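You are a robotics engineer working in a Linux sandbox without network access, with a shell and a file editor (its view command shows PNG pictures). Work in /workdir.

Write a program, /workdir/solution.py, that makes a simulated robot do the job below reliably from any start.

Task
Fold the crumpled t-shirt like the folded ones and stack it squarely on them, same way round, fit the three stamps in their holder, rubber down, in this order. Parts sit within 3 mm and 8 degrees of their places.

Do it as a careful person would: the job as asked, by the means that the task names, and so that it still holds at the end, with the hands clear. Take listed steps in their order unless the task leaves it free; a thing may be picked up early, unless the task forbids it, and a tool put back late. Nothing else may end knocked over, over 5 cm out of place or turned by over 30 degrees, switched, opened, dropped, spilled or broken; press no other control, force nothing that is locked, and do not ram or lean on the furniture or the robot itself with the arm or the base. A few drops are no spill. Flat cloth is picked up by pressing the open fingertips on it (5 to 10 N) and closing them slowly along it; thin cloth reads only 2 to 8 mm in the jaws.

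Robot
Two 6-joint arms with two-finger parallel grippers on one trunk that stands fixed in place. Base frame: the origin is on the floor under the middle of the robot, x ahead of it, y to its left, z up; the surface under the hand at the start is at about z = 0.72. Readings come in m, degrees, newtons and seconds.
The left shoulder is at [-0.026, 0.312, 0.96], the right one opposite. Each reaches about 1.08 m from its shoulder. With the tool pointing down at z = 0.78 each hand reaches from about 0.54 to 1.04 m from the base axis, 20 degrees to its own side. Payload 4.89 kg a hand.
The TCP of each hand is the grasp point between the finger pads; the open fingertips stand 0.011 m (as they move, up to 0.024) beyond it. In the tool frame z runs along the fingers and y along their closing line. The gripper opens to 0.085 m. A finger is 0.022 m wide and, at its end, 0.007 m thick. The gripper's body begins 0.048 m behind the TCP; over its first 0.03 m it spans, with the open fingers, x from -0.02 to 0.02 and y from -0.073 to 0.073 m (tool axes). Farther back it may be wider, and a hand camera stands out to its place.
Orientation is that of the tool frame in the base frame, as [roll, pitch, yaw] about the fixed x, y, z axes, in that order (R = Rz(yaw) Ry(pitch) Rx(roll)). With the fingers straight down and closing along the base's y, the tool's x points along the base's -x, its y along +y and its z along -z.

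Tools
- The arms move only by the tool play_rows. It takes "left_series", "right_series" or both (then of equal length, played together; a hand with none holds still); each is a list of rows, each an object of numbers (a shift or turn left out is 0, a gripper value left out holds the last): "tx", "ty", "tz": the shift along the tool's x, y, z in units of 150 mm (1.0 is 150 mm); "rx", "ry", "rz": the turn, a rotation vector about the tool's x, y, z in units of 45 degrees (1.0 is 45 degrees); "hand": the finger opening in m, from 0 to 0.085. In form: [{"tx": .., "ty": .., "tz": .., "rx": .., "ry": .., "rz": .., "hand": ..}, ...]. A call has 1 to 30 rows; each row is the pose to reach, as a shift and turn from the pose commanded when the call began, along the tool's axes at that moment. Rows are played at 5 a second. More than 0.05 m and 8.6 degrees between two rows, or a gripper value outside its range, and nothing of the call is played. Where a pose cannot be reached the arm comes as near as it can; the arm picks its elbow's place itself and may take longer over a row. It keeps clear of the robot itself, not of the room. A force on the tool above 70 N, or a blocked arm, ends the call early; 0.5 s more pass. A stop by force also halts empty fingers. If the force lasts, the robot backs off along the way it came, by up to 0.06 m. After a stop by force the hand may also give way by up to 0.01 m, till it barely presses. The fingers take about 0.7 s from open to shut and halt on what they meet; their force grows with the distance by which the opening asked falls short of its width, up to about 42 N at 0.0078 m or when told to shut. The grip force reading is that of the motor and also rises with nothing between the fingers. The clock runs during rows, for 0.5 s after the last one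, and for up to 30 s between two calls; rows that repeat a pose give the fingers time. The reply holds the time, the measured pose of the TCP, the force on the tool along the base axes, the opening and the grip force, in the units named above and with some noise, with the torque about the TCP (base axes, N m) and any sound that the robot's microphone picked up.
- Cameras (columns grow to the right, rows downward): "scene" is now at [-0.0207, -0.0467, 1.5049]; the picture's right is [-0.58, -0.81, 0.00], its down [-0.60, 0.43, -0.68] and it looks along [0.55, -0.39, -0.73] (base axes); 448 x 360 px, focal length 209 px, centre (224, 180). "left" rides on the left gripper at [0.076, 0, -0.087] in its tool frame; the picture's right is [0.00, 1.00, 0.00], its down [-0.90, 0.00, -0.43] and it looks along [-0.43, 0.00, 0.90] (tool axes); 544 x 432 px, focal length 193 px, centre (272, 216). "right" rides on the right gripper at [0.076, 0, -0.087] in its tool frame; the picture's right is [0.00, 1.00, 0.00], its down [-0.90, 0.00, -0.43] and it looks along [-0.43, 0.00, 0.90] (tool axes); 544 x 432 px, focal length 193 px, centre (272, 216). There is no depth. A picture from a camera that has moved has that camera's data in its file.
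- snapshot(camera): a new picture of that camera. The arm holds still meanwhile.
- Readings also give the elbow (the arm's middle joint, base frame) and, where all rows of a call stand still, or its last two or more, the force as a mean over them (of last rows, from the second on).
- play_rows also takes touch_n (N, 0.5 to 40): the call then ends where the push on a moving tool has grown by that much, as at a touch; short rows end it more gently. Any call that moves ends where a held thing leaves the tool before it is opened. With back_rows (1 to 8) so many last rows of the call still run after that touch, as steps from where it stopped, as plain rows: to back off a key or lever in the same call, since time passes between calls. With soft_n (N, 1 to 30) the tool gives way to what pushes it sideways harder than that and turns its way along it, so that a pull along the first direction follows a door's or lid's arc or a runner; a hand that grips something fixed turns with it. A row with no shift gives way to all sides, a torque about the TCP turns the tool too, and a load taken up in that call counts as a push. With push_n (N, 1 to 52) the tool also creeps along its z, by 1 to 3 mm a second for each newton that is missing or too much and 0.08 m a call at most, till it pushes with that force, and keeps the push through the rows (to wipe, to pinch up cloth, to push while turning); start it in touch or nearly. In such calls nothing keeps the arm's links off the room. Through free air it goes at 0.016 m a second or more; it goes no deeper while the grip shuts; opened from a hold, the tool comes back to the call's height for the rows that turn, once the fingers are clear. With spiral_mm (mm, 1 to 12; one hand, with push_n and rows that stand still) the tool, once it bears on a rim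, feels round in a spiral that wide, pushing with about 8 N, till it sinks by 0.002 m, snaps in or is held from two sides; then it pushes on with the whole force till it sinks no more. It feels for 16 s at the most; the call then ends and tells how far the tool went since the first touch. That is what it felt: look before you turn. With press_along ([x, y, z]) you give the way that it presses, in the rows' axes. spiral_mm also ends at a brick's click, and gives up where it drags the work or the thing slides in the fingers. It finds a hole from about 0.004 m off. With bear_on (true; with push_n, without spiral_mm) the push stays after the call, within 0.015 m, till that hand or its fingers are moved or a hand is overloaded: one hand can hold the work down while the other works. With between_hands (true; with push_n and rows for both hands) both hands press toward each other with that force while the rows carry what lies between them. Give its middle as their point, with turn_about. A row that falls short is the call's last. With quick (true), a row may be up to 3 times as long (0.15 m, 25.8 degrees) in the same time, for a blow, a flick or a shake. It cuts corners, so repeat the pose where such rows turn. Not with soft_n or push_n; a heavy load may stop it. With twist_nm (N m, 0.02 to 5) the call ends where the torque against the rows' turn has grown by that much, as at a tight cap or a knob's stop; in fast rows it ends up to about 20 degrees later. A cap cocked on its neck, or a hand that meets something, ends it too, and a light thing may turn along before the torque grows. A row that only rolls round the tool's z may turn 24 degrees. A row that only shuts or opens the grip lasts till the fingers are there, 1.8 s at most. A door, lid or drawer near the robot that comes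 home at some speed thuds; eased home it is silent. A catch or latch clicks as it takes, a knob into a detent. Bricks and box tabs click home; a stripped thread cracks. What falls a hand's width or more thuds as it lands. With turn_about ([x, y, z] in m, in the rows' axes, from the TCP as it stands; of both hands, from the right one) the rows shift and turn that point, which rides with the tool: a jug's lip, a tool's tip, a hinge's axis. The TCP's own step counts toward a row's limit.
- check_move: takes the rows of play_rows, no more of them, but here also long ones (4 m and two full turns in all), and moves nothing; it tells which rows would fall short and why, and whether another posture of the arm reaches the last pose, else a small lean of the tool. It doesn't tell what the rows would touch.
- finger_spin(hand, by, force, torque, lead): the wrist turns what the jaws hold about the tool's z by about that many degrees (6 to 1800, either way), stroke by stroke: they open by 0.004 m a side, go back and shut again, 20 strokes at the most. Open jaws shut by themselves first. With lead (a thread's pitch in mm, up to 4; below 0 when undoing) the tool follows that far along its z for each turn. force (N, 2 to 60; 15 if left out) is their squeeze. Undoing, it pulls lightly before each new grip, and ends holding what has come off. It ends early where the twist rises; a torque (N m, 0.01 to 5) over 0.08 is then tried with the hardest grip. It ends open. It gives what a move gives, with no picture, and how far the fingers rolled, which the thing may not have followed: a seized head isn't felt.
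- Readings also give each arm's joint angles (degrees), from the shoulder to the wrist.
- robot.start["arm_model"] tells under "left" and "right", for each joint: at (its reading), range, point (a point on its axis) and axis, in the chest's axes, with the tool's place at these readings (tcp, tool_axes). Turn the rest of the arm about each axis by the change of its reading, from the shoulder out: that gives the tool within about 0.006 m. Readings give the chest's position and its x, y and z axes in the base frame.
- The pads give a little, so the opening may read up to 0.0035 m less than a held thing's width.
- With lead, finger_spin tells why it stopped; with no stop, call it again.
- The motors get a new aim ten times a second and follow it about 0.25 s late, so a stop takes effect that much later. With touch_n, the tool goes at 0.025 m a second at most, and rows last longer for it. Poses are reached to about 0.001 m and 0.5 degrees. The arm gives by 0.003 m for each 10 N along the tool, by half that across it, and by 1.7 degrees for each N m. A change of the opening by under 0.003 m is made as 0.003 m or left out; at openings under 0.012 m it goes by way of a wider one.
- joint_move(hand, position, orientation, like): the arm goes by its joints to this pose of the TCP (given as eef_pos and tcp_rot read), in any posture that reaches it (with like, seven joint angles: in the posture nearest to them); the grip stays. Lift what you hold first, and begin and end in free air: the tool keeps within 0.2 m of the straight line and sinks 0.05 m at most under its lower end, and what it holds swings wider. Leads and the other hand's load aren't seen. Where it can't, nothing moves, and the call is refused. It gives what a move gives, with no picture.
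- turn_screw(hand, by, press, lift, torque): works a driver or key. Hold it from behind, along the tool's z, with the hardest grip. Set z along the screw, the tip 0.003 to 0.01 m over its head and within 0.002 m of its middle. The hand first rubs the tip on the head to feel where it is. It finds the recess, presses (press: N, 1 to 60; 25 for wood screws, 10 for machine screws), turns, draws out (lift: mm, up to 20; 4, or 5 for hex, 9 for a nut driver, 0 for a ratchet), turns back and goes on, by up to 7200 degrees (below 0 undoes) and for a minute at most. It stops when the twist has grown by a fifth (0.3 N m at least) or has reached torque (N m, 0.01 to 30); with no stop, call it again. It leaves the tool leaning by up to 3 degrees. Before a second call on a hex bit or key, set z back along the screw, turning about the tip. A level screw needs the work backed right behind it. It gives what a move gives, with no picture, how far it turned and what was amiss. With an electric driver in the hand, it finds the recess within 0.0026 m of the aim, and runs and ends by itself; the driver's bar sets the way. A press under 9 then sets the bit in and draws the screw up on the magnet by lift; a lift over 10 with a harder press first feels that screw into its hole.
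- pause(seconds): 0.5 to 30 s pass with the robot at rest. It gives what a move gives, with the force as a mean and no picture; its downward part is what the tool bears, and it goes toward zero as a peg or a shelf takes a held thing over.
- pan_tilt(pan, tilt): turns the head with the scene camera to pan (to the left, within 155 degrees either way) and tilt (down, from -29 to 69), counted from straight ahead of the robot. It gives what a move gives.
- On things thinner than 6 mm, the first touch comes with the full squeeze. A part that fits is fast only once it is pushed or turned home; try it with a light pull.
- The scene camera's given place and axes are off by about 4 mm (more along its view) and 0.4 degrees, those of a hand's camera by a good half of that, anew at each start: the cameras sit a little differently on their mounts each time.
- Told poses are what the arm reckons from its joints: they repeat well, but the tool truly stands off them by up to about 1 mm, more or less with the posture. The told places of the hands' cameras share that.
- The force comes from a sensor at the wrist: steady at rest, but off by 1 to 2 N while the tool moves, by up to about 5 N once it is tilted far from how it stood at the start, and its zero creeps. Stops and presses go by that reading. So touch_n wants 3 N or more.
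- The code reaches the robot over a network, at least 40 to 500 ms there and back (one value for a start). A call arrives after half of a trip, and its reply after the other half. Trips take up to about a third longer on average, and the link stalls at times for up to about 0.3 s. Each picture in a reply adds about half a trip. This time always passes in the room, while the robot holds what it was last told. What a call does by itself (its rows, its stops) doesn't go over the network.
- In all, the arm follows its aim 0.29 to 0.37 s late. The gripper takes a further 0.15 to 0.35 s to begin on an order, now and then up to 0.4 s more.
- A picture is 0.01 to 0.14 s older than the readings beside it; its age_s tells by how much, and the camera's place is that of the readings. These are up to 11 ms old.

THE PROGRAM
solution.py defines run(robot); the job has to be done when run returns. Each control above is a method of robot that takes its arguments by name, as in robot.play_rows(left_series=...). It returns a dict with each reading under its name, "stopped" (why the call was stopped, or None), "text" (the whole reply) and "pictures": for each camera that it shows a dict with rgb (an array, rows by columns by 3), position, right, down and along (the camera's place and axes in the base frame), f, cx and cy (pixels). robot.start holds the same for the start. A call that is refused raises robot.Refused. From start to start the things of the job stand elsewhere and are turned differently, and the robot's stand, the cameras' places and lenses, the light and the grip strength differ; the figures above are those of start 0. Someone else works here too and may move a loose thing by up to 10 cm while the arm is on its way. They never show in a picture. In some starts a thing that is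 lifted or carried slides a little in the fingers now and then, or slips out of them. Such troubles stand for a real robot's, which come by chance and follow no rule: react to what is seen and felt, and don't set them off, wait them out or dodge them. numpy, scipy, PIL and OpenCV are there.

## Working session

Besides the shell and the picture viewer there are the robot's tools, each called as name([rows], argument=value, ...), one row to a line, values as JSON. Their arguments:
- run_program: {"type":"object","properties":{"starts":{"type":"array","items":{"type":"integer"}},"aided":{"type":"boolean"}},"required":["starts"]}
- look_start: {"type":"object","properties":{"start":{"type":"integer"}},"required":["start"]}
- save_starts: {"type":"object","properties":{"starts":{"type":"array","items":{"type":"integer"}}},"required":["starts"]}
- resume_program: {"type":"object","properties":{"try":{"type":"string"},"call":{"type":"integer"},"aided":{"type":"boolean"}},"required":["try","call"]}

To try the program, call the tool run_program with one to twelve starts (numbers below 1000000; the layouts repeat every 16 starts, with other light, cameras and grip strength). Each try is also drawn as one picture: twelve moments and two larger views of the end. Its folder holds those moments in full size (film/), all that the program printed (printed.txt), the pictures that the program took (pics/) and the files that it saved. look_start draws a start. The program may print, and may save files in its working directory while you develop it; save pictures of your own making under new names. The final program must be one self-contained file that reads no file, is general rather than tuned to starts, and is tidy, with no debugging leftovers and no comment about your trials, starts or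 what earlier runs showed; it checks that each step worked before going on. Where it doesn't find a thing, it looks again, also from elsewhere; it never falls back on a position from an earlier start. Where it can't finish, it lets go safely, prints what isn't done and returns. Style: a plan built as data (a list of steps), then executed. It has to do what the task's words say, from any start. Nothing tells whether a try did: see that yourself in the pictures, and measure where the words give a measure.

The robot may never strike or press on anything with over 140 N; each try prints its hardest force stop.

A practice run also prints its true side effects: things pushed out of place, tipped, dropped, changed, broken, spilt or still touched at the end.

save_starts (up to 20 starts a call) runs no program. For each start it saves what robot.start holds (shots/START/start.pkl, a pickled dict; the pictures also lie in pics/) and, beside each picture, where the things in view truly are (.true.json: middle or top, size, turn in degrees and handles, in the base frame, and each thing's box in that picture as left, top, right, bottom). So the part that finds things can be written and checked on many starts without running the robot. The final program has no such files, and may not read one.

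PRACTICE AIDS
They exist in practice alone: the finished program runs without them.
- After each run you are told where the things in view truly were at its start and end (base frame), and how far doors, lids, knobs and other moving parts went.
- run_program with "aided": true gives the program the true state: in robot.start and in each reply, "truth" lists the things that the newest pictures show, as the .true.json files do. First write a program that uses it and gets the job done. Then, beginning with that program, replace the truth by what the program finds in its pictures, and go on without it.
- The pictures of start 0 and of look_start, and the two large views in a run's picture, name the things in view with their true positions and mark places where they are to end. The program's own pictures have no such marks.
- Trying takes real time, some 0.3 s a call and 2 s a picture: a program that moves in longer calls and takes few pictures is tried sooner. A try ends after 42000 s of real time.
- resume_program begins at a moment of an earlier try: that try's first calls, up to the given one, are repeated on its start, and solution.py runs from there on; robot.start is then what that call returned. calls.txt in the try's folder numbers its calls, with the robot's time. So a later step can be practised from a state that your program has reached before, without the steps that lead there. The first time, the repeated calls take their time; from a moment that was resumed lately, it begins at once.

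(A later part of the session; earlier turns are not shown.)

run_program(starts=[176,177,181,182,186,191], aided=true)

```text
start 176: the program ran to its end; ended at 697 s after 401 calls; force stops 0; side effects: none; picture: runs/033_start176/film.png
truly, at the start (base frame, m): blue t-shirt middle [0.462, -0.886, 0.755], its own corners (two of the hem, then the upper outer ends) [[0.417, -0.899, 0.723], [0.459, -0.899, 0.721], [0.518, -0.95, 0.721], [0.425, -0.788, 0.721]], the middle of its top edge [0.512, -0.863, 0.726], 20% lying open; square stamp middle [0.444, -0.35, 0.736], turned 171.0 degrees; round stamp middle [0.57, -0.093, 0.736], turned -84.0 degrees; oblong stamp middle [0.559, -0.271, 0.736], turned -21.0 degrees; folded blue t-shirt middle [0.376, -0.15, 0.751], turned -89.0 degrees; folded blue t-shirt middle [0.387, -0.157, 0.73], turned -91.0 degrees
truly, at the end (base frame, m): blue t-shirt middle [0.462, -0.886, 0.755], its own corners (two of the hem, then the upper outer ends) [[0.417, -0.899, 0.723], [0.459, -0.899, 0.721], [0.518, -0.95, 0.721], [0.425, -0.788, 0.721]], the middle of its top edge [0.512, -0.863, 0.726], 20% lying open; square stamp middle [0.6, -0.111, 0.745], turned -95.0 degrees; round stamp middle [0.655, -0.155, 0.742], turned -159.0 degrees; oblong stamp middle [0.656, -0.23, 0.742], turned 90.0 degrees; folded blue t-shirt middle [0.376, -0.15, 0.751], turned -89.0 degrees; folded blue t-shirt middle [0.387, -0.157, 0.73], turned -91.0 degrees
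fit 1: the round stamp is not in view
fit 1: a move ended early (stopped in row 14 (right hand): the held thing left the tool; the commanded pose is now the measured one)
fit 2: the square stamp does not sit in its pocket
fit 2: a move ended early (stopped in row 6 (right hand): the held thing left the tool; the commanded pose is now the measured one)
fit 2: the square stamp is not in view
Not done: fit 2

start 177: the program ran to its end; ended at 315 s after 160 calls; force stops 0; side effects: none; picture: runs/033_start177/film.png
truly, at the start (base frame, m): blue t-shirt middle [0.362, -0.058, 0.755], its own corners (two of the hem, then the upper outer ends) [[0.321, -0.079, 0.723], [0.362, -0.072, 0.721], [0.43, -0.11, 0.721], [0.308, 0.031, 0.721]], the middle of its top edge [0.407, -0.027, 0.727], 21% lying open; square stamp middle [0.479, 0.431, 0.736], turned 176.0 degrees; round stamp middle [0.515, 0.659, 0.736], turned -97.0 degrees; oblong stamp middle [0.515, 0.524, 0.736], turned 156.0 degrees; folded blue t-shirt middle [0.333, 0.603, 0.751], turned -89.0 degrees; folded blue t-shirt middle [0.344, 0.596, 0.73], turned -91.0 degrees
truly, at the end (base frame, m): blue t-shirt middle [0.362, -0.058, 0.755], its own corners (two of the hem, then the upper outer ends) [[0.321, -0.079, 0.723], [0.362, -0.072, 0.721], [0.43, -0.11, 0.721], [0.308, 0.031, 0.721]], the middle of its top edge [0.407, -0.027, 0.727], 21% lying open; square stamp middle [0.604, 0.675, 0.742], turned 0.0 degrees; round stamp middle [0.605, 0.595, 0.742], turned -77.0 degrees; oblong stamp middle [0.606, 0.522, 0.742], turned 90.0 degrees; folded blue t-shirt middle [0.333, 0.603, 0.751], turned -89.0 degrees; folded blue t-shirt middle [0.344, 0.596, 0.73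], turned -91.0 degrees; gift crate middle [0.935, 0.49, 0.741], turned 90.0 degrees
All steps are done.

start 181: the program ran to its end; ended at 587 s after 261 calls; force stops 0; side effects: none; picture: runs/033_start181/film.png
truly, at the start (base frame, m): blue t-shirt middle [0.376, -0.895, 0.755], its own corners (two of the hem, then the upper outer ends) [[0.33, -0.886, 0.723], [0.367, -0.905, 0.721], [0.397, -0.978, 0.721], [0.388, -0.792, 0.721]], the middle of its top edge [0.431, -0.898, 0.726], 20% lying open; square stamp middle [0.674, -0.326, 0.736], turned 61.0 degrees; round stamp middle [0.574, -0.062, 0.736], turned -96.0 degrees; oblong stamp middle [0.574, -0.209, 0.736], turned 69.0 degrees; folded blue t-shirt middle [0.383, -0.147, 0.751], turned -89.0 degrees; folded blue t-shirt middle [0.394, -0.154, 0.73], turned -91.0 degrees
truly, at the end (base frame, m): blue t-shirt middle [0.376, -0.895, 0.755], its own corners (two of the hem, then the upper outer ends) [[0.33, -0.886, 0.723], [0.367, -0.905, 0.721], [0.397, -0.978, 0.721], [0.388, -0.792, 0.721]], the middle of its top edge [0.431, -0.898, 0.726], 20% lying open; square stamp middle [0.654, -0.075, 0.742], turned 90.0 degrees; round stamp middle [0.654, -0.155, 0.742], turned 105.0 degrees; oblong stamp middle [0.656, -0.228, 0.742], turned 90.0 degrees; folded blue t-shirt middle [0.383, -0.147, 0.751], turned -89.0 degrees; folded blue t-shirt middle [0.394, -0.154, 0.73], turned -91.0 degrees; gift crate middle [0.985, -0.26, 0.741], turned 90.0 degrees
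fit 0: the oblong stamp is not where it was seen
fit 1: a move ended early (out of reach)
All steps are done.

start 182: the program ran to its end; ended at 522 s after 273 calls; force stops 0; side effects: none; picture: runs/033_start182/film.png
truly, at the start (base frame, m): blue t-shirt middle [0.852, -0.318, 0.755], its own corners (two of the hem, then the upper outer ends) [[0.816, -0.346, 0.723], [0.854, -0.331, 0.721], [0.928, -0.357, 0.721], [0.783, -0.24, 0.721]], the middle of its top edge [0.891, -0.279, 0.726], 21% lying open; square stamp middle [0.684, 0.273, 0.736], turned -48.0 degrees; round stamp middle [0.445, 0.363, 0.736], turned -51.0 degrees; oblong stamp middle [0.535, 0.168, 0.736], turned -61.0 degrees; gift crate middle [0.845, 0.548, 0.741], turned 135.0 degrees
truly, at the end (base frame, m): blue t-shirt middle [0.852, -0.318, 0.755], its own corners (two of the hem, then the upper outer ends) [[0.816, -0.346, 0.723], [0.854, -0.331, 0.721], [0.928, -0.357, 0.721], [0.783, -0.24, 0.721]], the middle of its top edge [0.891, -0.279, 0.726], 21% lying open; square stamp middle [0.481, 0.445, 0.742], turned -45.0 degrees; round stamp middle [0.506, 0.272, 0.744], turned -146.0 degrees; oblong stamp middle [0.579, 0.356, 0.751], turned -44.0 degrees; folded blue t-shirt middle [0.339, 0.202, 0.751], turned -44.0 degrees; gift crate middle [0.845, 0.548, 0.741], turned 135.0 degrees
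fit 0: the oblong stamp is not where it was seen
All steps are done.

start 186: the program ran to its end; ended at 760 s after 377 calls; force stops 0; side effects: none; picture: runs/033_start186/film.png
truly, at the start (base frame, m): blue t-shirt middle [0.344, -0.027, 0.755], its own corners (two of the hem, then the upper outer ends) [[0.298, -0.021, 0.723], [0.336, -0.037, 0.721], [0.371, -0.108, 0.721], [0.35, 0.078, 0.721]], the middle of its top edge [0.399, -0.026, 0.726], 21% lying open; square stamp middle [0.608, 0.462, 0.736], turned 132.0 degrees; round stamp middle [0.467, 0.739, 0.736], turned -77.0 degrees; oblong stamp middle [0.465, 0.614, 0.736], turned -21.0 degrees; gift crate leaflet middle [0.591, -0.28, 0.853], turned 90.0 degrees; folded blue t-shirt middle [0.283, 0.653, 0.751], turned -89.0 degrees; short divider middle [0.78, -0.125, 0.751], turned 180.0 degrees; folded blue t-shirt middle [0.294, 0.646, 0.73], turned -91.0 degrees
truly, at the end (base frame, m): blue t-shirt middle [0.344, -0.027, 0.755], its own corners (two of the hem, then the upper outer ends) [[0.298, -0.021, 0.723], [0.336, -0.037, 0.721], [0.371, -0.108, 0.721], [0.35, 0.078, 0.721]], the middle of its top edge [0.399, -0.026, 0.726], 21% lying open; square stamp middle [0.711, 0.829, 0.742], turned 88.0 degrees; round stamp middle [0.555, 0.645, 0.742], turned 93.0 degrees; oblong stamp middle [0.555, 0.571, 0.745], turned 90.0 degrees; folded blue t-shirt middle [0.283, 0.653, 0.751], turned -89.0 degrees; folded blue t-shirt middle [0.294, 0.646, 0.73], turned -91.0 degrees
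fit 1: the round stamp is not in view
fit 1: the round stamp is not in view
fit 2: the square stamp is not in view
CRASH

start 191: the program ran to its end; ended at 525 s after 303 calls; force stops 0; side effects: none; picture: runs/033_start191/film.png
truly, at the start (base frame, m): blue t-shirt middle [0.326, -0.047, 0.755], its own corners (two of the hem, then the upper outer ends) [[0.28, -0.042, 0.723], [0.319, -0.057, 0.721], [0.355, -0.127, 0.721], [0.329, 0.058, 0.721]], the middle of its top edge [0.381, -0.044, 0.726], 21% lying open; square stamp middle [0.588, 0.328, 0.736], turned 171.0 degrees; round stamp middle [0.523, 0.706, 0.736], turned -83.0 degrees; oblong stamp middle [0.523, 0.525, 0.736], turned 13.0 degrees; folded blue t-shirt middle [0.333, 0.603, 0.751], turned -89.0 degrees; folded blue t-shirt middle [0.344, 0.596, 0.73], turned -91.0 degrees
truly, at the end (base frame, m): blue t-shirt middle [0.326, -0.047, 0.755], its own corners (two of the hem, then the upper outer ends) [[0.28, -0.042, 0.723], [0.319, -0.057, 0.721], [0.355, -0.127, 0.721], [0.329, 0.058, 0.721]], the middle of its top edge [0.381, -0.044, 0.726], 21% lying open; square stamp middle [0.605, 0.675, 0.742], turned 0.0 degrees; oblong stamp middle [0.604, 0.521, 0.742], turned 90.0 degrees; folded blue t-shirt middle [0.333, 0.603, 0.751], turned -89.0 degrees; folded blue t-shirt middle [0.344, 0.596, 0.73], turned -91.0 degrees; gift crate middle [0.935, 0.49, 0.741], turned 90.0 degrees
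lay 1: the fingers do not hold the stamp squarely
fit 1: a move ended early (out of reach)
fit 1: a move ended early (out of reach)
fit 1: the round stamp is not in view
Not done: fit 1
```

```bash
cd /workdir; cat tmp/seeds33.txt; for s in 182 176; do echo "=== $s"; grep -E 'PRINT|tipped_place|rubber_shown|tipping_way|agreed|touch_down|pressed|set_down|grip_stamp (left|right)=1 |Error|reach' runs/033_start$s/log.txt | sed 's/real [0-9]* //; s/cpu.*//; s/from \[\[.*//' | cut -c1-175; done
```

```text
== 9/1 draw_:69 broad:18 lay_f:15 first:8 first:-23 first:-8 first:0 first:4 stack:-2 squar:105 pat_d:65  0W  t 358.2
== 9/2 draw_:69 broad:18 lay_f:15 first:15 first:-9 first:1 first:2 stack:1 pat_d:65  0W  t 348.4
== 9/4 draw_:69 broad:18 lay_f:15 first:6 first:-18 first:-4 first:6 first:2 stack:1 pat_d:65  0W  t 347.2
== 13/1 draw_:75 broad:40 lay_f:17 first:4 first:-31 first:-13 first:-6 first:-84 first:7 first:4 first:5 stack:-1 squar:178 pat_d:64  0W  t 396.4
== 13/2 draw_:75 broad:40 lay_f:17 first:9 first:-25 first:-8 first:-2 first:2 stack:-2 pat_d:64  1W  t 369.0
== 13/4 draw_:75 broad:40 lay_f:17 lay_f:-8 lay_f:-15 first:16 first:-21 first:-4 first:-2 first:-1 stack:1 pat_d:64  14W  t 392.2
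== 10/1 draw_:55 broad:34 lay_f:9 first:4 first:-8 first:1 first:17 stack:8 squar:35 pat_d:19  0W  t 357.2
== 10/2 draw_:55 broad:34 lay_f:9 first:16 first:-24 first:3 first:8 stack:12 pat_d:19  0W  t 343.8
== 10/4 draw_:55 broad:34 lay_f:9 first:6 first:-13 first:3 first:22 stack:12 pat_d:19  0W  t 344.4
== 14/1 draw_:56 broad:30 lay_f:32 first:29 first:1 first:25 stack:12 squar:52 pat_d:18  0W  t 355.4
== 14/2 draw_:56 broad:30 lay_f:32 first:22 first:8 first:21 stack:12 pat_d:18  0W  t 342.4
== 14/4 draw_:56 broad:30 lay_f:32 first:24 first:-1 first:17 stack:12 squar:95 pat_d:18  0W  t 356.0
=== 182
  # find_holder agreed_place [0.5341, 0.3925, 45.0114] 
  # find_stamp agreed_place [0.5355, 0.1686, 28.8152] 
  # lay tipping_way 0.049 {'left': [[0.54, 0.17, 0.76, 118.82, 0.0, 0.0], [0.49, 0.62, 0.75, 133.82, 45.69, -47.62]]} 
29 reach_over left=6 right=6 t 64.5  l [0.5354, 0.1685, 0.8011] F[0.9, -0.4, 0.5] g0.0704/0.1 r [0.0199, -0.77, 1.1994] F[0.0, 0.2, 0.2] g0.0853/0.0
32 grip_stamp left=1 t 69.6  l [0.5349, 0.1691, 0.7557] F[0.3, -0.1, 0.5] g0.0561/27.9
34 touch_down left=9 touch=5 t 77.9 STOP 9 (left hand): touch l [0.4881, 0.6251, 0.7473] F[4.5, 0.4, 1.1] g0.0561/27.4
67 snap left tipped_place-look_closely 0.21 0.838
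69 snap left tipped_place-look_closely 0.21 0.838
71 snap left tipped_place-look_closely 0.21 0.838
  # tipped_place agreed_place [0.4925, 0.6197, 134.2259] 
73 snap left tipped_place-look_closely 0.21 0.838
  # tipped_place rubber_shown 0 cam [-0.083  0.087] 
75 snap left tipped_place-look_closely 0.21 0.838
  # tipped_place rubber_shown 725 cam [ 0.083 -0.086] 
77 snap left tipped_place-look_closely 0.21 0.838
  # tipped_place rubber_shown 362 cam [-0.033 -0.114] 
79 snap left tipped_place-look_closely 0.21 0.838
  # tipped_place rubber_shown 0 cam [0.032 0.116] 
  # find_tipped tipped_place [  0.493   0.62  -45.774] near [0.503 0.601] true [[0.494, 0.618, 0.735], -46.0, 90] 
  # stand_up tipping_way 0.053 {'left': [[0.49, 0.62, 0.76, -45.77, 0.0, 0.0], [0.4, 0.65, 0.75, 119.23, 31.25, -55.85]]} 
80 reach_over left=7 right=7 t 148.8  l [0.4921, 0.6198, 0.8006] F[-0.1, -0.3, 0.3] g0.0701/0.0 r [0.0195, -0.7699, 1.2002] F[0.1, -0.1, 0.0] g0.0853/0.1
83 grip_stamp left=1 t 153.8  l [0.4924, 0.62, 0.7563] F[0.2, 0.0, 1.1] g0.0561/28.6
85 touch_down left=9 touch=5 t 159.7 STOP 7 (left hand): touch l [0.4033, 0.6511, 0.7519] F[3.1, 0.5, 1.2] g0.0561/29.4
  # find_stamp agreed_place [0.4067, 0.6454, 28.6083] 
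93 reach_over left=10 right=10 t 174.7  l [0.4065, 0.6453, 0.8046] F[0.6, -0.3, 0.3] g0.0443/0.2 r [0.0198, -0.7703, 1.1999] F[0.4, -0.2, 0.3] g0.0853/0.1
PRINT fit 0: the oblong stamp is not where it was seen
  # find_stamp agreed_place [0.3477, 0.6699, 22.1752] 
101 reach_over left=9 right=9 t 186.9  l [0.3475, 0.6697, 0.8042] F[0.4, 0.1, 0.6] g0.0443/0.1 r [0.0202, -0.7701, 1.2001] F[0.2, -0.1, 0.3] g0.0853/0.0
105 grip_stamp left=1 t 192.2  l [0.3472, 0.6698, 0.7595] F[0.4, -0.1, 0.1] g0.0301/29.6
107 touch_down left=9 touch=5 t 197.8 STOP 6 (left hand): touch l [0.5908, 0.3362, 0.7713] F[-1.2, -0.4, -0.7] g0.0301/30.1
108 set_down left=2 push_=12 spira=7 t 212.7 STOP 2 (left hand): it sank and bears again, or is held from two sides l [0.5885, 0.337, 0.7651] F[0.8, -1.7, 0.7] g0.0301/29.8
110 pressed_home left=6 t 218.2  l [0.5908, 0.3361, 0.793] F[0.6, -0.1, 0.0] g0.0/25.4
111 touch_down left=8 touch=8 t 220.5 STOP 8 (left hand): touch l [0.5908, 0.3366, 0.7819] F[0.5, -0.4, 1.6] g0.0/25.6
112 pressed_home left=3 t 222.0  l [0.5906, 0.3355, 0.831] F[0.3, -0.1, -0.6] g0.0/25.7
  # find_stamp agreed_place [0.445, 0.364, -0.0026] 
  # lay tipping_way 0.053 {'left': [[0.44, 0.36, 0.76, 90.0, 0.0, 0.0], [0.49, 0.63, 0.75, 135.0, 51.62, -51.62]]} 
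119 reach_over left=5 right=5 t 232.7  l [0.4448, 0.3632, 0.802] F[0.9, -0.2, 0.1] g0.0617/0.2 r [0.0199, -0.7702, 1.1999] F[-0.3, 0.3, 0.4] g0.0853/0.1
122 grip_stamp left=1 t 237.7  l [0.4452, 0.3642, 0.7573] F[0.6, -0.1, 0.6] g0.048/28.2
124 touch_down left=10 touch=5 t 243.7 STOP 9 (left hand): touch l [0.4858, 0.6262, 0.7526] F[4.4, 1.0, -0.1] g0.048/28.4
129 snap left tipped_place-look_closely 0.21 0.838
131 snap left tipped_place-look_closely 0.21 0.838
133 snap left tipped_place-look_closely 0.21 0.838
  # tipped_place agreed_place [0.5011, 0.626, 135.0] 
135 snap left tipped_place-look_closely 0.21 0.838
  # tipped_place rubber_shown -235 cam [-0.086  0.085] 
137 snap left tipped_place-look_closely 0.21 0.838
  # tipped_place rubber_shown 933 cam [ 0.085 -0.084] 
139 snap left tipped_place-look_closely 0.21 0.838
  # tipped_place rubber_shown 458 cam [-0.032 -0.114] 
141 snap left tipped_place-look_closely 0.21 0.838
  # tipped_place rubber_shown 335 cam [0.029 0.117] 
  # find_tipped tipped_place [  0.501   0.626 -45.   ] near [0.505 0.609] true [[0.497, 0.623, 0.744], 43.0, 88] 
  # stand_up tipping_way 0.055 {'left': [[0.5, 0.63, 0.76, -45.0, 0.0, 0.0], [0.4, 0.65, 0.75, 120.0, 32.0, -55.43]]} 
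142 reach_over left=7 right=7 t 274.1  l [0.5005, 0.626, 0.8021] F[0.5, -0.4, 0.1] g0.0623/0.1 r [0.019, -0.7696, 1.2] F[0.3, 0.3, 0.1] g0.0853/0.0
145 grip_stamp left=1 t 279.3  l [0.5006, 0.6262, 0.7574] F[0.6, -0.4, 0.4] g0.048/26.4
147 touch_down left=10 touch=5 t 285.5 STOP 9 (left hand): touch l [0.4023, 0.6523, 0.7496] F[3.9, 0.7, 0.6] g0.048/26.7
  # find_stamp agreed_place [0.4064, 0.6506, -0.0067] 
155 reach_over left=10 right=10 t 301.2  l [0.4068, 0.6514, 0.8025] F[0.2, 0.0, 0.3] g0.0623/0.1 r [0.0199, -0.7701, 1.1996] F[-0.5, -0.2, 0.3] g0.0853/0.1
159 grip_stamp left=1 t 306.7  l [0.4065, 0.6502, 0.7572] F[0.7, -0.8, 0.4] g0.048/27.3
161 touch_down left=9 touch=5 t 312.2 STOP 8 (left hand): touch l [0.5372, 0.3892, 0.7633] F[0.8, 0.0, 1.0] g0.048/27.4
163 pressed_home left=6 t 318.0  l [0.5376, 0.3889, 0.7941] F[0.5, -0.3, -0.3] g0.0/25.1
164 touch_down left=8 touch=8 t 320.2 STOP 8 (left hand): touch l [0.5376, 0.3889, 0.7818] F[1.2, -0.6, 1.0] g0.0/25.3
165 pressed_home left=3 t 321.7  l [0.5375, 0.389, 0.8313] F[0.4, 0.2, -0.8] g0.0/25.6
  # find_stamp agreed_place [0.6842, 0.273, 41.8391] 
  # lay tipping_way 0.035 {'left': [[0.68, 0.27, 0.76, 131.84, 0.0, 0.0], [0.49, 0.63, 0.75, 131.84, 48.69, -54.39]]} 
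172 reach_over left=11 right=11 t 334.7  l [0.6841, 0.2729, 0.8031] F[0.3, -0.5, -0.3] g0.0583/0.0 r [0.0205, -0.7702, 1.2007] F[-0.4, -0.1, 0.3] g0.0853/0.1
175 grip_stamp left=1 t 339.7  l [0.6845, 0.2729, 0.7584] F[0.5, 0.3, 0.3] g0.044/27.9
177 touch_down left=10 touch=5 t 346.8 STOP 10 (left hand): touch l [0.4864, 0.6277, 0.7511] F[4.5, 1.2, 0.9] g0.044/27.1
182 snap left tipped_place-look_closely 0.21 0.838
184 snap left tipped_place-look_closely 0.21 0.838
186 snap left tipped_place-look_closely 0.21 0.838
  # tipped_place agreed_place [0.4941, 0.6191, 133.6368] 
188 snap left tipped_place-look_closely 0.21 0.838
  # tipped_place rubber_shown -136 cam [-0.082  0.087] 
190 snap left tipped_place-look_closely 0.21 0.838
  # tipped_place rubber_shown 922 cam [ 0.082 -0.086] 
192 snap left tipped_place-look_closely 0.21 0.838
  # tipped_place rubber_shown 448 cam [-0.034 -0.114] 
194 snap left tipped_place-look_closely 0.21 0.838
  # tipped_place rubber_shown 213 cam [0.034 0.116] 
  # find_tipped tipped_place [  0.494   0.619 -46.363] near [0.504 0.603] true [[0.495, 0.618, 0.742], -48.0, 90] 
  # stand_up tipping_way 0.025 {'left': [[0.49, 0.62, 0.76, -46.36, 0.0, 0.0], [0.62, 0.13, 0.75, -46.36, -44.17, 46.32]]} 
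195 reach_over left=7 right=7 t 377.2  l [0.4944, 0.6185, 0.8026] F[0.9, -0.5, 0.6] g0.058/0.1 r [0.0196, -0.7701, 1.2001] F[0.1, 0.1, 0.1] g0.0853/0.1
198 grip_stamp left=1 t 382.2  l [0.4944, 0.6195, 0.7576] F[0.4, -0.4, -0.1] g0.044/28.3
200 touch_down left=9 touch=5 t 390.2  l [0.6178, 0.1259, 0.7424] F[-0.3, 1.4, -0.3] g0.0437/27.0
237 snap left tipped_place-look_closely 0.21 0.838
239 snap left tipped_place-look_closely 0.21 0.838
241 snap left tipped_place-look_closely 0.21 0.838
  # tipped_place agreed_place [0.6261, 0.1174, 131.5286] 
243 snap right tipped_place-look_closely 0.21 0.838
  # tipped_place rubber_shown 883 cam [-0.077  0.087] 
245 snap right tipped_place-look_closely 0.21 0.838
  # tipped_place rubber_shown 47 cam [ 0.08 -0.09] 
247 snap left tipped_place-look_closely 0.21 0.838
  # tipped_place rubber_shown 0 cam [-0.09  -0.078] 
249 snap left tipped_place-look_closely 0.21 0.838
  # tipped_place rubber_shown 0 cam [0.09  0.079] 
  # find_tipped tipped_place [  0.626   0.117 131.529] near [0.61  0.129] true [[0.626, 0.118, 0.742], -48.0, 90] 
  # stand_up tipping_way 0.030 {'left': [[0.63, 0.12, 0.76, 131.53, 0.0, 0.0], [0.5, 0.66, 0.75, 131.53, 42.43, -47.91]]} 
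250 reach_over left=17 right=17 t 473.3  l [0.6263, 0.1173, 0.8026] F[0.5, -0.2, 0.1] g0.0583/0.0 r [0.02, -0.7703, 1.2002] F[0.3, -0.2, 0.4] g0.0853/0.0
253 grip_stamp left=1 t 478.4  l [0.6259, 0.1172, 0.758] F[0.5, -0.6, 0.0] g0.044/27.3
255 touch_down left=9 touch=5 t 486.0 STOP 8 (left hand): touch l [0.504, 0.6585, 0.7504] F[4.7, 1.1, 0.8] g0.044/27.9
  # find_stamp agreed_place [0.5156, 0.6453, 40.5644] 
263 reach_over left=10 right=10 t 501.8  l [0.5156, 0.645, 0.802] F[0.9, -0.1, -0.6] g0.058/0.0 r [0.0196, -0.7697, 1.1997] F[0.5, -0.4, 0.4] g0.0853/0.0
267 grip_stamp left=1 t 507.1  l [0.5157, 0.6449, 0.758] F[0.7, -0.7, -0.1] g0.044/29.1
269 touch_down left=9 touch=5 t 512.0 STOP 8 (left hand): touch l [0.4815, 0.4456, 0.764] F[1.6, -1.1, 0.3] g0.044/27.9
271 pressed_home left=6 t 518.0  l [0.4811, 0.445, 0.7937] F[0.8, -0.3, -0.1] g0.0/25.3
272 touch_down left=8 touch=8 t 520.3 STOP 8 (left hand): touch l [0.4809, 0.4459, 0.7817] F[0.9, -0.5, 0.2] g0.0/25.8
273 pressed_home left=3 t 521.8  l [0.4802, 0.4455, 0.8313] F[0.4, -0.6, -0.5] g0.0/25.6
PRINT All steps are done.
=== 176
  # find_holder agreed_place [0.6544, -0.1508, 359.7563] 
  # find_stamp agreed_place [0.5597, -0.2712, 68.8197] 
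  # lay tipping_way 0.012 {'right': [[0.56, -0.27, 0.76, 158.82, 0.0, 0.0], [0.68, -0.39, 0.75, -51.18, -41.37, 51.42]]} 
29 reach_over left=8 right=8 t 61.9  l [0.0199, 0.7703, 1.2002] F[0.1, 0.5, -0.3] g0.0853/0.0 r [0.5598, -0.2712, 0.8017] F[-0.1, -0.2, 0.2] g0.07/0.1
32 grip_stamp right=1 t 66.3  r [0.5594, -0.2711, 0.7562] F[0.3, -0.6, 1.4] g0.056/29.2
34 touch_down right=9 touch=5 t 73.7 STOP 9 (right hand): touch r [0.6789, -0.3944, 0.7483] F[0.2, 0.2, 6.9] g0.056/29.3
67 snap right tipped_place-look_closely 0.2 0.838
69 snap right tipped_place-look_closely 0.2 0.838
71 snap right tipped_place-look_closely 0.2 0.838
  # tipped_place agreed_place [0.671, -0.3831, 129.2894] 
73 snap right tipped_place-look_closely 0.2 0.838
  # tipped_place rubber_shown 0 cam [ 0.076 -0.092] 
75 snap right tipped_place-look_closely 0.2 0.838
  # tipped_place rubber_shown 695 cam [-0.075  0.094] 
77 snap right tipped_place-look_closely 0.2 0.838
  # tipped_place rubber_shown 0 cam [-0.093 -0.076] 
79 snap right tipped_place-look_closely 0.2 0.838
  # tipped_place rubber_shown 0 cam [0.094 0.076] 
  # find_tipped tipped_place [  0.671  -0.383 129.289] near [ 0.657 -0.361] true [[0.669, -0.382, 0.735], 129.0, 90] 
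  # stand_up tipping_way 0.041 {'right': [[0.67, -0.38, 0.76, 129.29, 0.0, 0.0], [0.68, 0.13, 0.75, 129.29, 40.53, -49.53]]} 
80 reach_over left=21 right=21 t 146.5  l [0.02, 0.77, 1.2003] F[0.0, 0.2, -0.6] g0.0853/0.0 r [0.671, -0.3832, 0.8012] F[-0.4, -0.3, 0.0] g0.07/0.1
83 grip_stamp right=1 t 151.0  r [0.6709, -0.3824, 0.7559] F[0.1, -0.2, 0.7] g0.056/30.4
85 touch_down right=10 touch=5 t 158.4 STOP 8 (right hand): touch r [0.6818, 0.1292, 0.7528] F[-0.4, -2.7, 0.3] g0.056/30.3
  # find_stamp agreed_place [0.6881, 0.1204, 38.8257] 
93 reach_over left=22 right=22 t 177.3  l [0.02, 0.7689, 1.2015] F[0.3, 0.1, -0.1] g0.0853/0.1 r [0.6912, 0.1174, 0.8014] F[0.0, -0.5, 0.4] g0.044/0.1
97 grip_stamp right=1 t 181.8  r [0.6883, 0.1199, 0.7593] F[0.3, -0.9, 0.5] g0.03/30.0
99 touch_down right=10 touch=5 t 187.3 STOP 9 (right hand): touch r [0.6545, -0.2299, 0.7652] F[0.2, -0.2, 1.1] g0.03/29.9
101 pressed_home right=6 t 192.7  r [0.6544, -0.2301, 0.7938] F[-0.3, -0.5, 0.4] g0.0/27.2
102 touch_down right=8 touch=8 t 194.9 STOP 8 (right hand): touch r [0.6543, -0.231, 0.7817] F[0.1, -0.4, 0.8] g0.0/23.6
103 pressed_home right=3 t 196.2  r [0.6541, -0.2313, 0.8315] F[0.1, -0.2, -0.1] g0.0/27.5
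  # find_stamp agreed_place [0.5692, -0.0937, -0.0109] 
  # lay tipping_way 0.058 {'right': [[0.57, -0.09, 0.76, 89.99, 0.0, 0.0], [0.65, -0.4, 0.75, -90.01, 0.01, 73.0]]} 
110 reach_over left=17 right=17 t 210.3  l [0.0212, 0.7705, 1.1985] F[0.4, -0.1, -0.6] g0.0853/0.1 r [0.5702, -0.0941, 0.803] F[0.0, -0.4, 0.2] g0.0625/0.2
113 grip_stamp right=1 t 214.7  r [0.5697, -0.0934, 0.7574] F[0.3, -0.3, 0.6] g0.048/28.5
115 touch_down right=9 touch=5 t 221.6 STOP 8 (right hand): touch r [0.6528, -0.3993, 0.7531] F[2.9, 0.5, 7.0] g0.048/28.7
120 snap right tipped_place-look_closely 0.2 0.838
122 snap right tipped_place-look_closely 0.2 0.838
128 snap right tipped_place-look_closely 0.2 0.838
130 snap right tipped_place-look_closely 0.2 0.838
134 snap right tipped_place-look_closely 0.2 0.838
136 snap right tipped_place-look_closely 0.2 0.838
PRINT stand_up the round stamp is not in view
180 snap right tipped_place-look_closely 0.2 0.838
182 snap right tipped_place-look_closely 0.2 0.838
184 snap right tipped_place-look_closely 0.2 0.838
190 snap right tipped_place-look_closely 0.2 0.838
192 snap right tipped_place-look_closely 0.2 0.838
196 snap right tipped_place-look_closely 0.2 0.838
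198 snap right tipped_place-look_closely 0.2 0.838
200 snap right tipped_place-look_closely 0.2 0.838
PRINT fit 1: the round stamp is not in view
248 snap right tipped_place-look_closely 0.2 0.838
250 snap right tipped_place-look_closely 0.2 0.838
252 snap right tipped_place-look_closely 0.2 0.838
  # tipped_place agreed_place [0.6655, -0.3882, 180.0] 
254 snap right tipped_place-look_closely 0.2 0.838
  # tipped_place rubber_shown 182 cam [ 0.086 -0.085] 
256 snap right tipped_place-look_closely 0.2 0.838
  # tipped_place rubber_shown 674 cam [-0.085  0.085] 
258 snap right tipped_place-look_closely 0.2 0.838
  # tipped_place rubber_shown 913 cam [0.002 0.119] 
260 snap right tipped_place-look_closely 0.2 0.838
  # tipped_place rubber_shown 274 cam [ 0.   -0.12] 
  # find_tipped tipped_place [ 0.665 -0.388 90.   ] near [ 0.655 -0.376] true [[0.659, -0.389, 0.744], 12.0, 88] 
  # stand_up tipping_way 0.058 {'right': [[0.67, -0.39, 0.76, 90.0, 0.0, 0.0], [0.65, -0.43, 0.75, -90.0, -0.0, 64.0]]} 
261 reach_over left=5 right=5 t 446.9  l [0.0206, 0.7697, 1.1996] F[-0.4, -0.3, -0.2] g0.0853/0.1 r [0.6658, -0.3879, 0.8019] F[0.2, -0.4, 0.6] g0.0615/0.2
264 grip_stamp right=1 t 451.6  r [0.6655, -0.3881, 0.7579] F[0.1, -0.2, 1.4] g0.048/29.4
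PRINT fit 1: a move ended early (stopped in row 14 (right hand): the held thing left the tool; the commanded pose is now the measured one)
  # find_stamp agreed_place [0.6446, -0.3794, 0.0089] 
273 reach_over left=8 right=8 t 469.6  l [0.0201, 0.7701, 1.2001] F[0.0, -0.8, 0.6] g0.0853/0.2 r [0.6447, -0.3786, 0.802] F[0.1, 0.0, 0.2] g0.0625/0.1
277 grip_stamp right=1 t 474.4  r [0.6446, -0.3797, 0.7576] F[0.3, -0.6, 1.1] g0.048/28.5
279 touch_down right=10 touch=5 t 479.8 STOP 9 (right hand): touch r [0.6551, -0.1557, 0.7636] F[1.3, -0.1, 1.1] g0.048/27.3
281 pressed_home right=6 t 485.2  r [0.6551, -0.1557, 0.7935] F[0.0, -0.2, 0.4] g0.0/27.0
282 touch_down right=8 touch=8 t 487.4 STOP 8 (right hand): touch r [0.6545, -0.1558, 0.7817] F[-0.1, -0.4, 1.3] g0.0/27.1
283 pressed_home right=3 t 488.7  r [0.6542, -0.1559, 0.8313] F[0.3, -0.3, -0.4] g0.0/27.4
  # find_stamp agreed_place [0.4449, -0.35, -9.6106] 
  # lay tipping_way 0.059 {'right': [[0.44, -0.35, 0.76, 80.39, 0.0, 0.0], [0.65, -0.4, 0.75, -84.61, -6.86, 72.68]]} 
290 reach_over left=12 right=12 t 500.1  l [0.0198, 0.7693, 1.1999] F[0.4, -0.1, 0.0] g0.0853/0.0 r [0.4446, -0.3502, 0.8026] F[0.3, -0.1, 0.0] g0.0585/0.0
293 grip_stamp right=1 t 504.7  r [0.4445, -0.3498, 0.7579] F[0.3, -0.3, 0.4] g0.044/29.5
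295 touch_down right=9 touch=5 t 510.7 STOP 9 (right hand): touch r [0.654, -0.3999, 0.7513] F[2.5, 0.3, 6.8] g0.044/28.7
300 snap right tipped_place-look_closely 0.2 0.838
302 snap right tipped_place-look_closely 0.2 0.838
304 snap right tipped_place-look_closely 0.2 0.838
  # tipped_place agreed_place [0.6537, -0.3882, 95.1944] 
306 snap right tipped_place-look_closely 0.2 0.838
  # tipped_place rubber_shown 0 cam [ 0.012 -0.119] 
308 snap right tipped_place-look_closely 0.2 0.838
  # tipped_place rubber_shown 918 cam [-0.011  0.121] 
310 snap right tipped_place-look_closely 0.2 0.838
  # tipped_place rubber_shown 395 cam [0.098 0.068] 
312 snap right tipped_place-look_closely 0.2 0.838
  # tipped_place rubber_shown 0 cam [-0.098 -0.069] 
  # find_tipped tipped_place [ 0.654 -0.388 95.194] near [ 0.648 -0.372] true [[0.653, -0.388, 0.742], 6.0, 90] 
  # stand_up tipping_way 0.059 {'right': [[0.65, -0.39, 0.76, 95.19, 0.0, 0.0], [0.55, -0.39, 0.75, -39.81, -49.17, 40.97]]} 
313 reach_over left=7 right=7 t 541.4  l [0.0196, 0.7693, 1.2006] F[0.3, -0.2, -0.1] g0.0853/0.0 r [0.654, -0.3881, 0.8027] F[0.5, -0.5, 0.7] g0.058/0.0
316 grip_stamp right=1 t 546.0  r [0.6539, -0.3884, 0.7581] F[0.2, -0.2, 0.7] g0.044/30.0
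318 touch_down right=9 touch=5 t 551.4 STOP 8 (right hand): touch r [0.5471, -0.3919, 0.7508] F[-0.4, 0.4, 5.0] g0.044/30.0
  # find_stamp agreed_place [0.5345, -0.3805, 50.1887] 
326 reach_over left=7 right=7 t 564.2  l [0.0203, 0.7697, 1.2001] F[0.0, -0.4, 0.0] g0.0853/0.2 r [0.5346, -0.3798, 0.8022] F[0.4, -0.3, 0.4] g0.0585/0.0
330 grip_stamp right=1 t 568.8  r [0.5346, -0.3811, 0.7583] F[0.2, 0.3, 1.0] g0.044/29.3
332 touch_down right=9 touch=5 t 573.6 STOP 7 (right hand): touch r [0.6554, -0.0757, 0.7694] F[0.9, -0.3, 0.9] g0.044/29.0
333 set_down right=2 push_=12 spira=7 t 590.9  r [0.6538, -0.0759, 0.7685] F[1.5, -0.3, 10.2] g0.044/29.4
335 pressed_home right=6 t 596.7  r [0.6555, -0.0759, 0.7931] F[0.7, -0.4, 0.7] g0.0/27.2
336 touch_down right=8 touch=8 t 598.3 STOP 6 (right hand): touch r [0.6556, -0.076, 0.7891] F[0.9, 0.0, 1.6] g0.0/27.5
337 pressed_home right=3 t 599.6  r [0.655, -0.0762, 0.8312] F[0.7, -0.5, 0.1] g0.0/27.3
PRINT fit 2: the square stamp does not sit in its pocket
  # find_stamp agreed_place [0.6502, -0.0755, 0.1116] 
344 pressed_home left=8 t 613.1  l [0.655, -0.0758, 0.7934] F[0.0, -0.2, 0.2] g0.0/27.7
345 touch_down left=8 touch=8 t 614.9 STOP 6 (left hand): touch l [0.6554, -0.0761, 0.7874] F[0.6, 0.0, 1.1] g0.0/28.1
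346 pressed_home left=3 t 616.2  l [0.655, -0.076, 0.8311] F[0.4, 0.0, -0.5] g0.0/27.1
347 reach_over left=18 right=18 t 620.8  l [0.0177, 0.7698, 1.1979] F[1.2, 0.3, -0.5] g0.0/27.4 r [0.6503, -0.0754, 0.8196] F[0.8, 0.0, 0.7] g0.0587/0.0
351 grip_stamp right=1 t 625.3  r [0.6495, -0.0758, 0.7741] F[0.7, 0.1, 1.1] g0.044/31.3
PRINT fit 2: a move ended early (stopped in row 6 (right hand): the held thing left the tool; the commanded pose is now the measured one)
397 snap left tipped_place-look_closely 0.2 0.838
401 snap left tipped_place-look_closely 0.2 0.838
PRINT fit 2: the square stamp is not in view
PRINT Not done: fit 2
```

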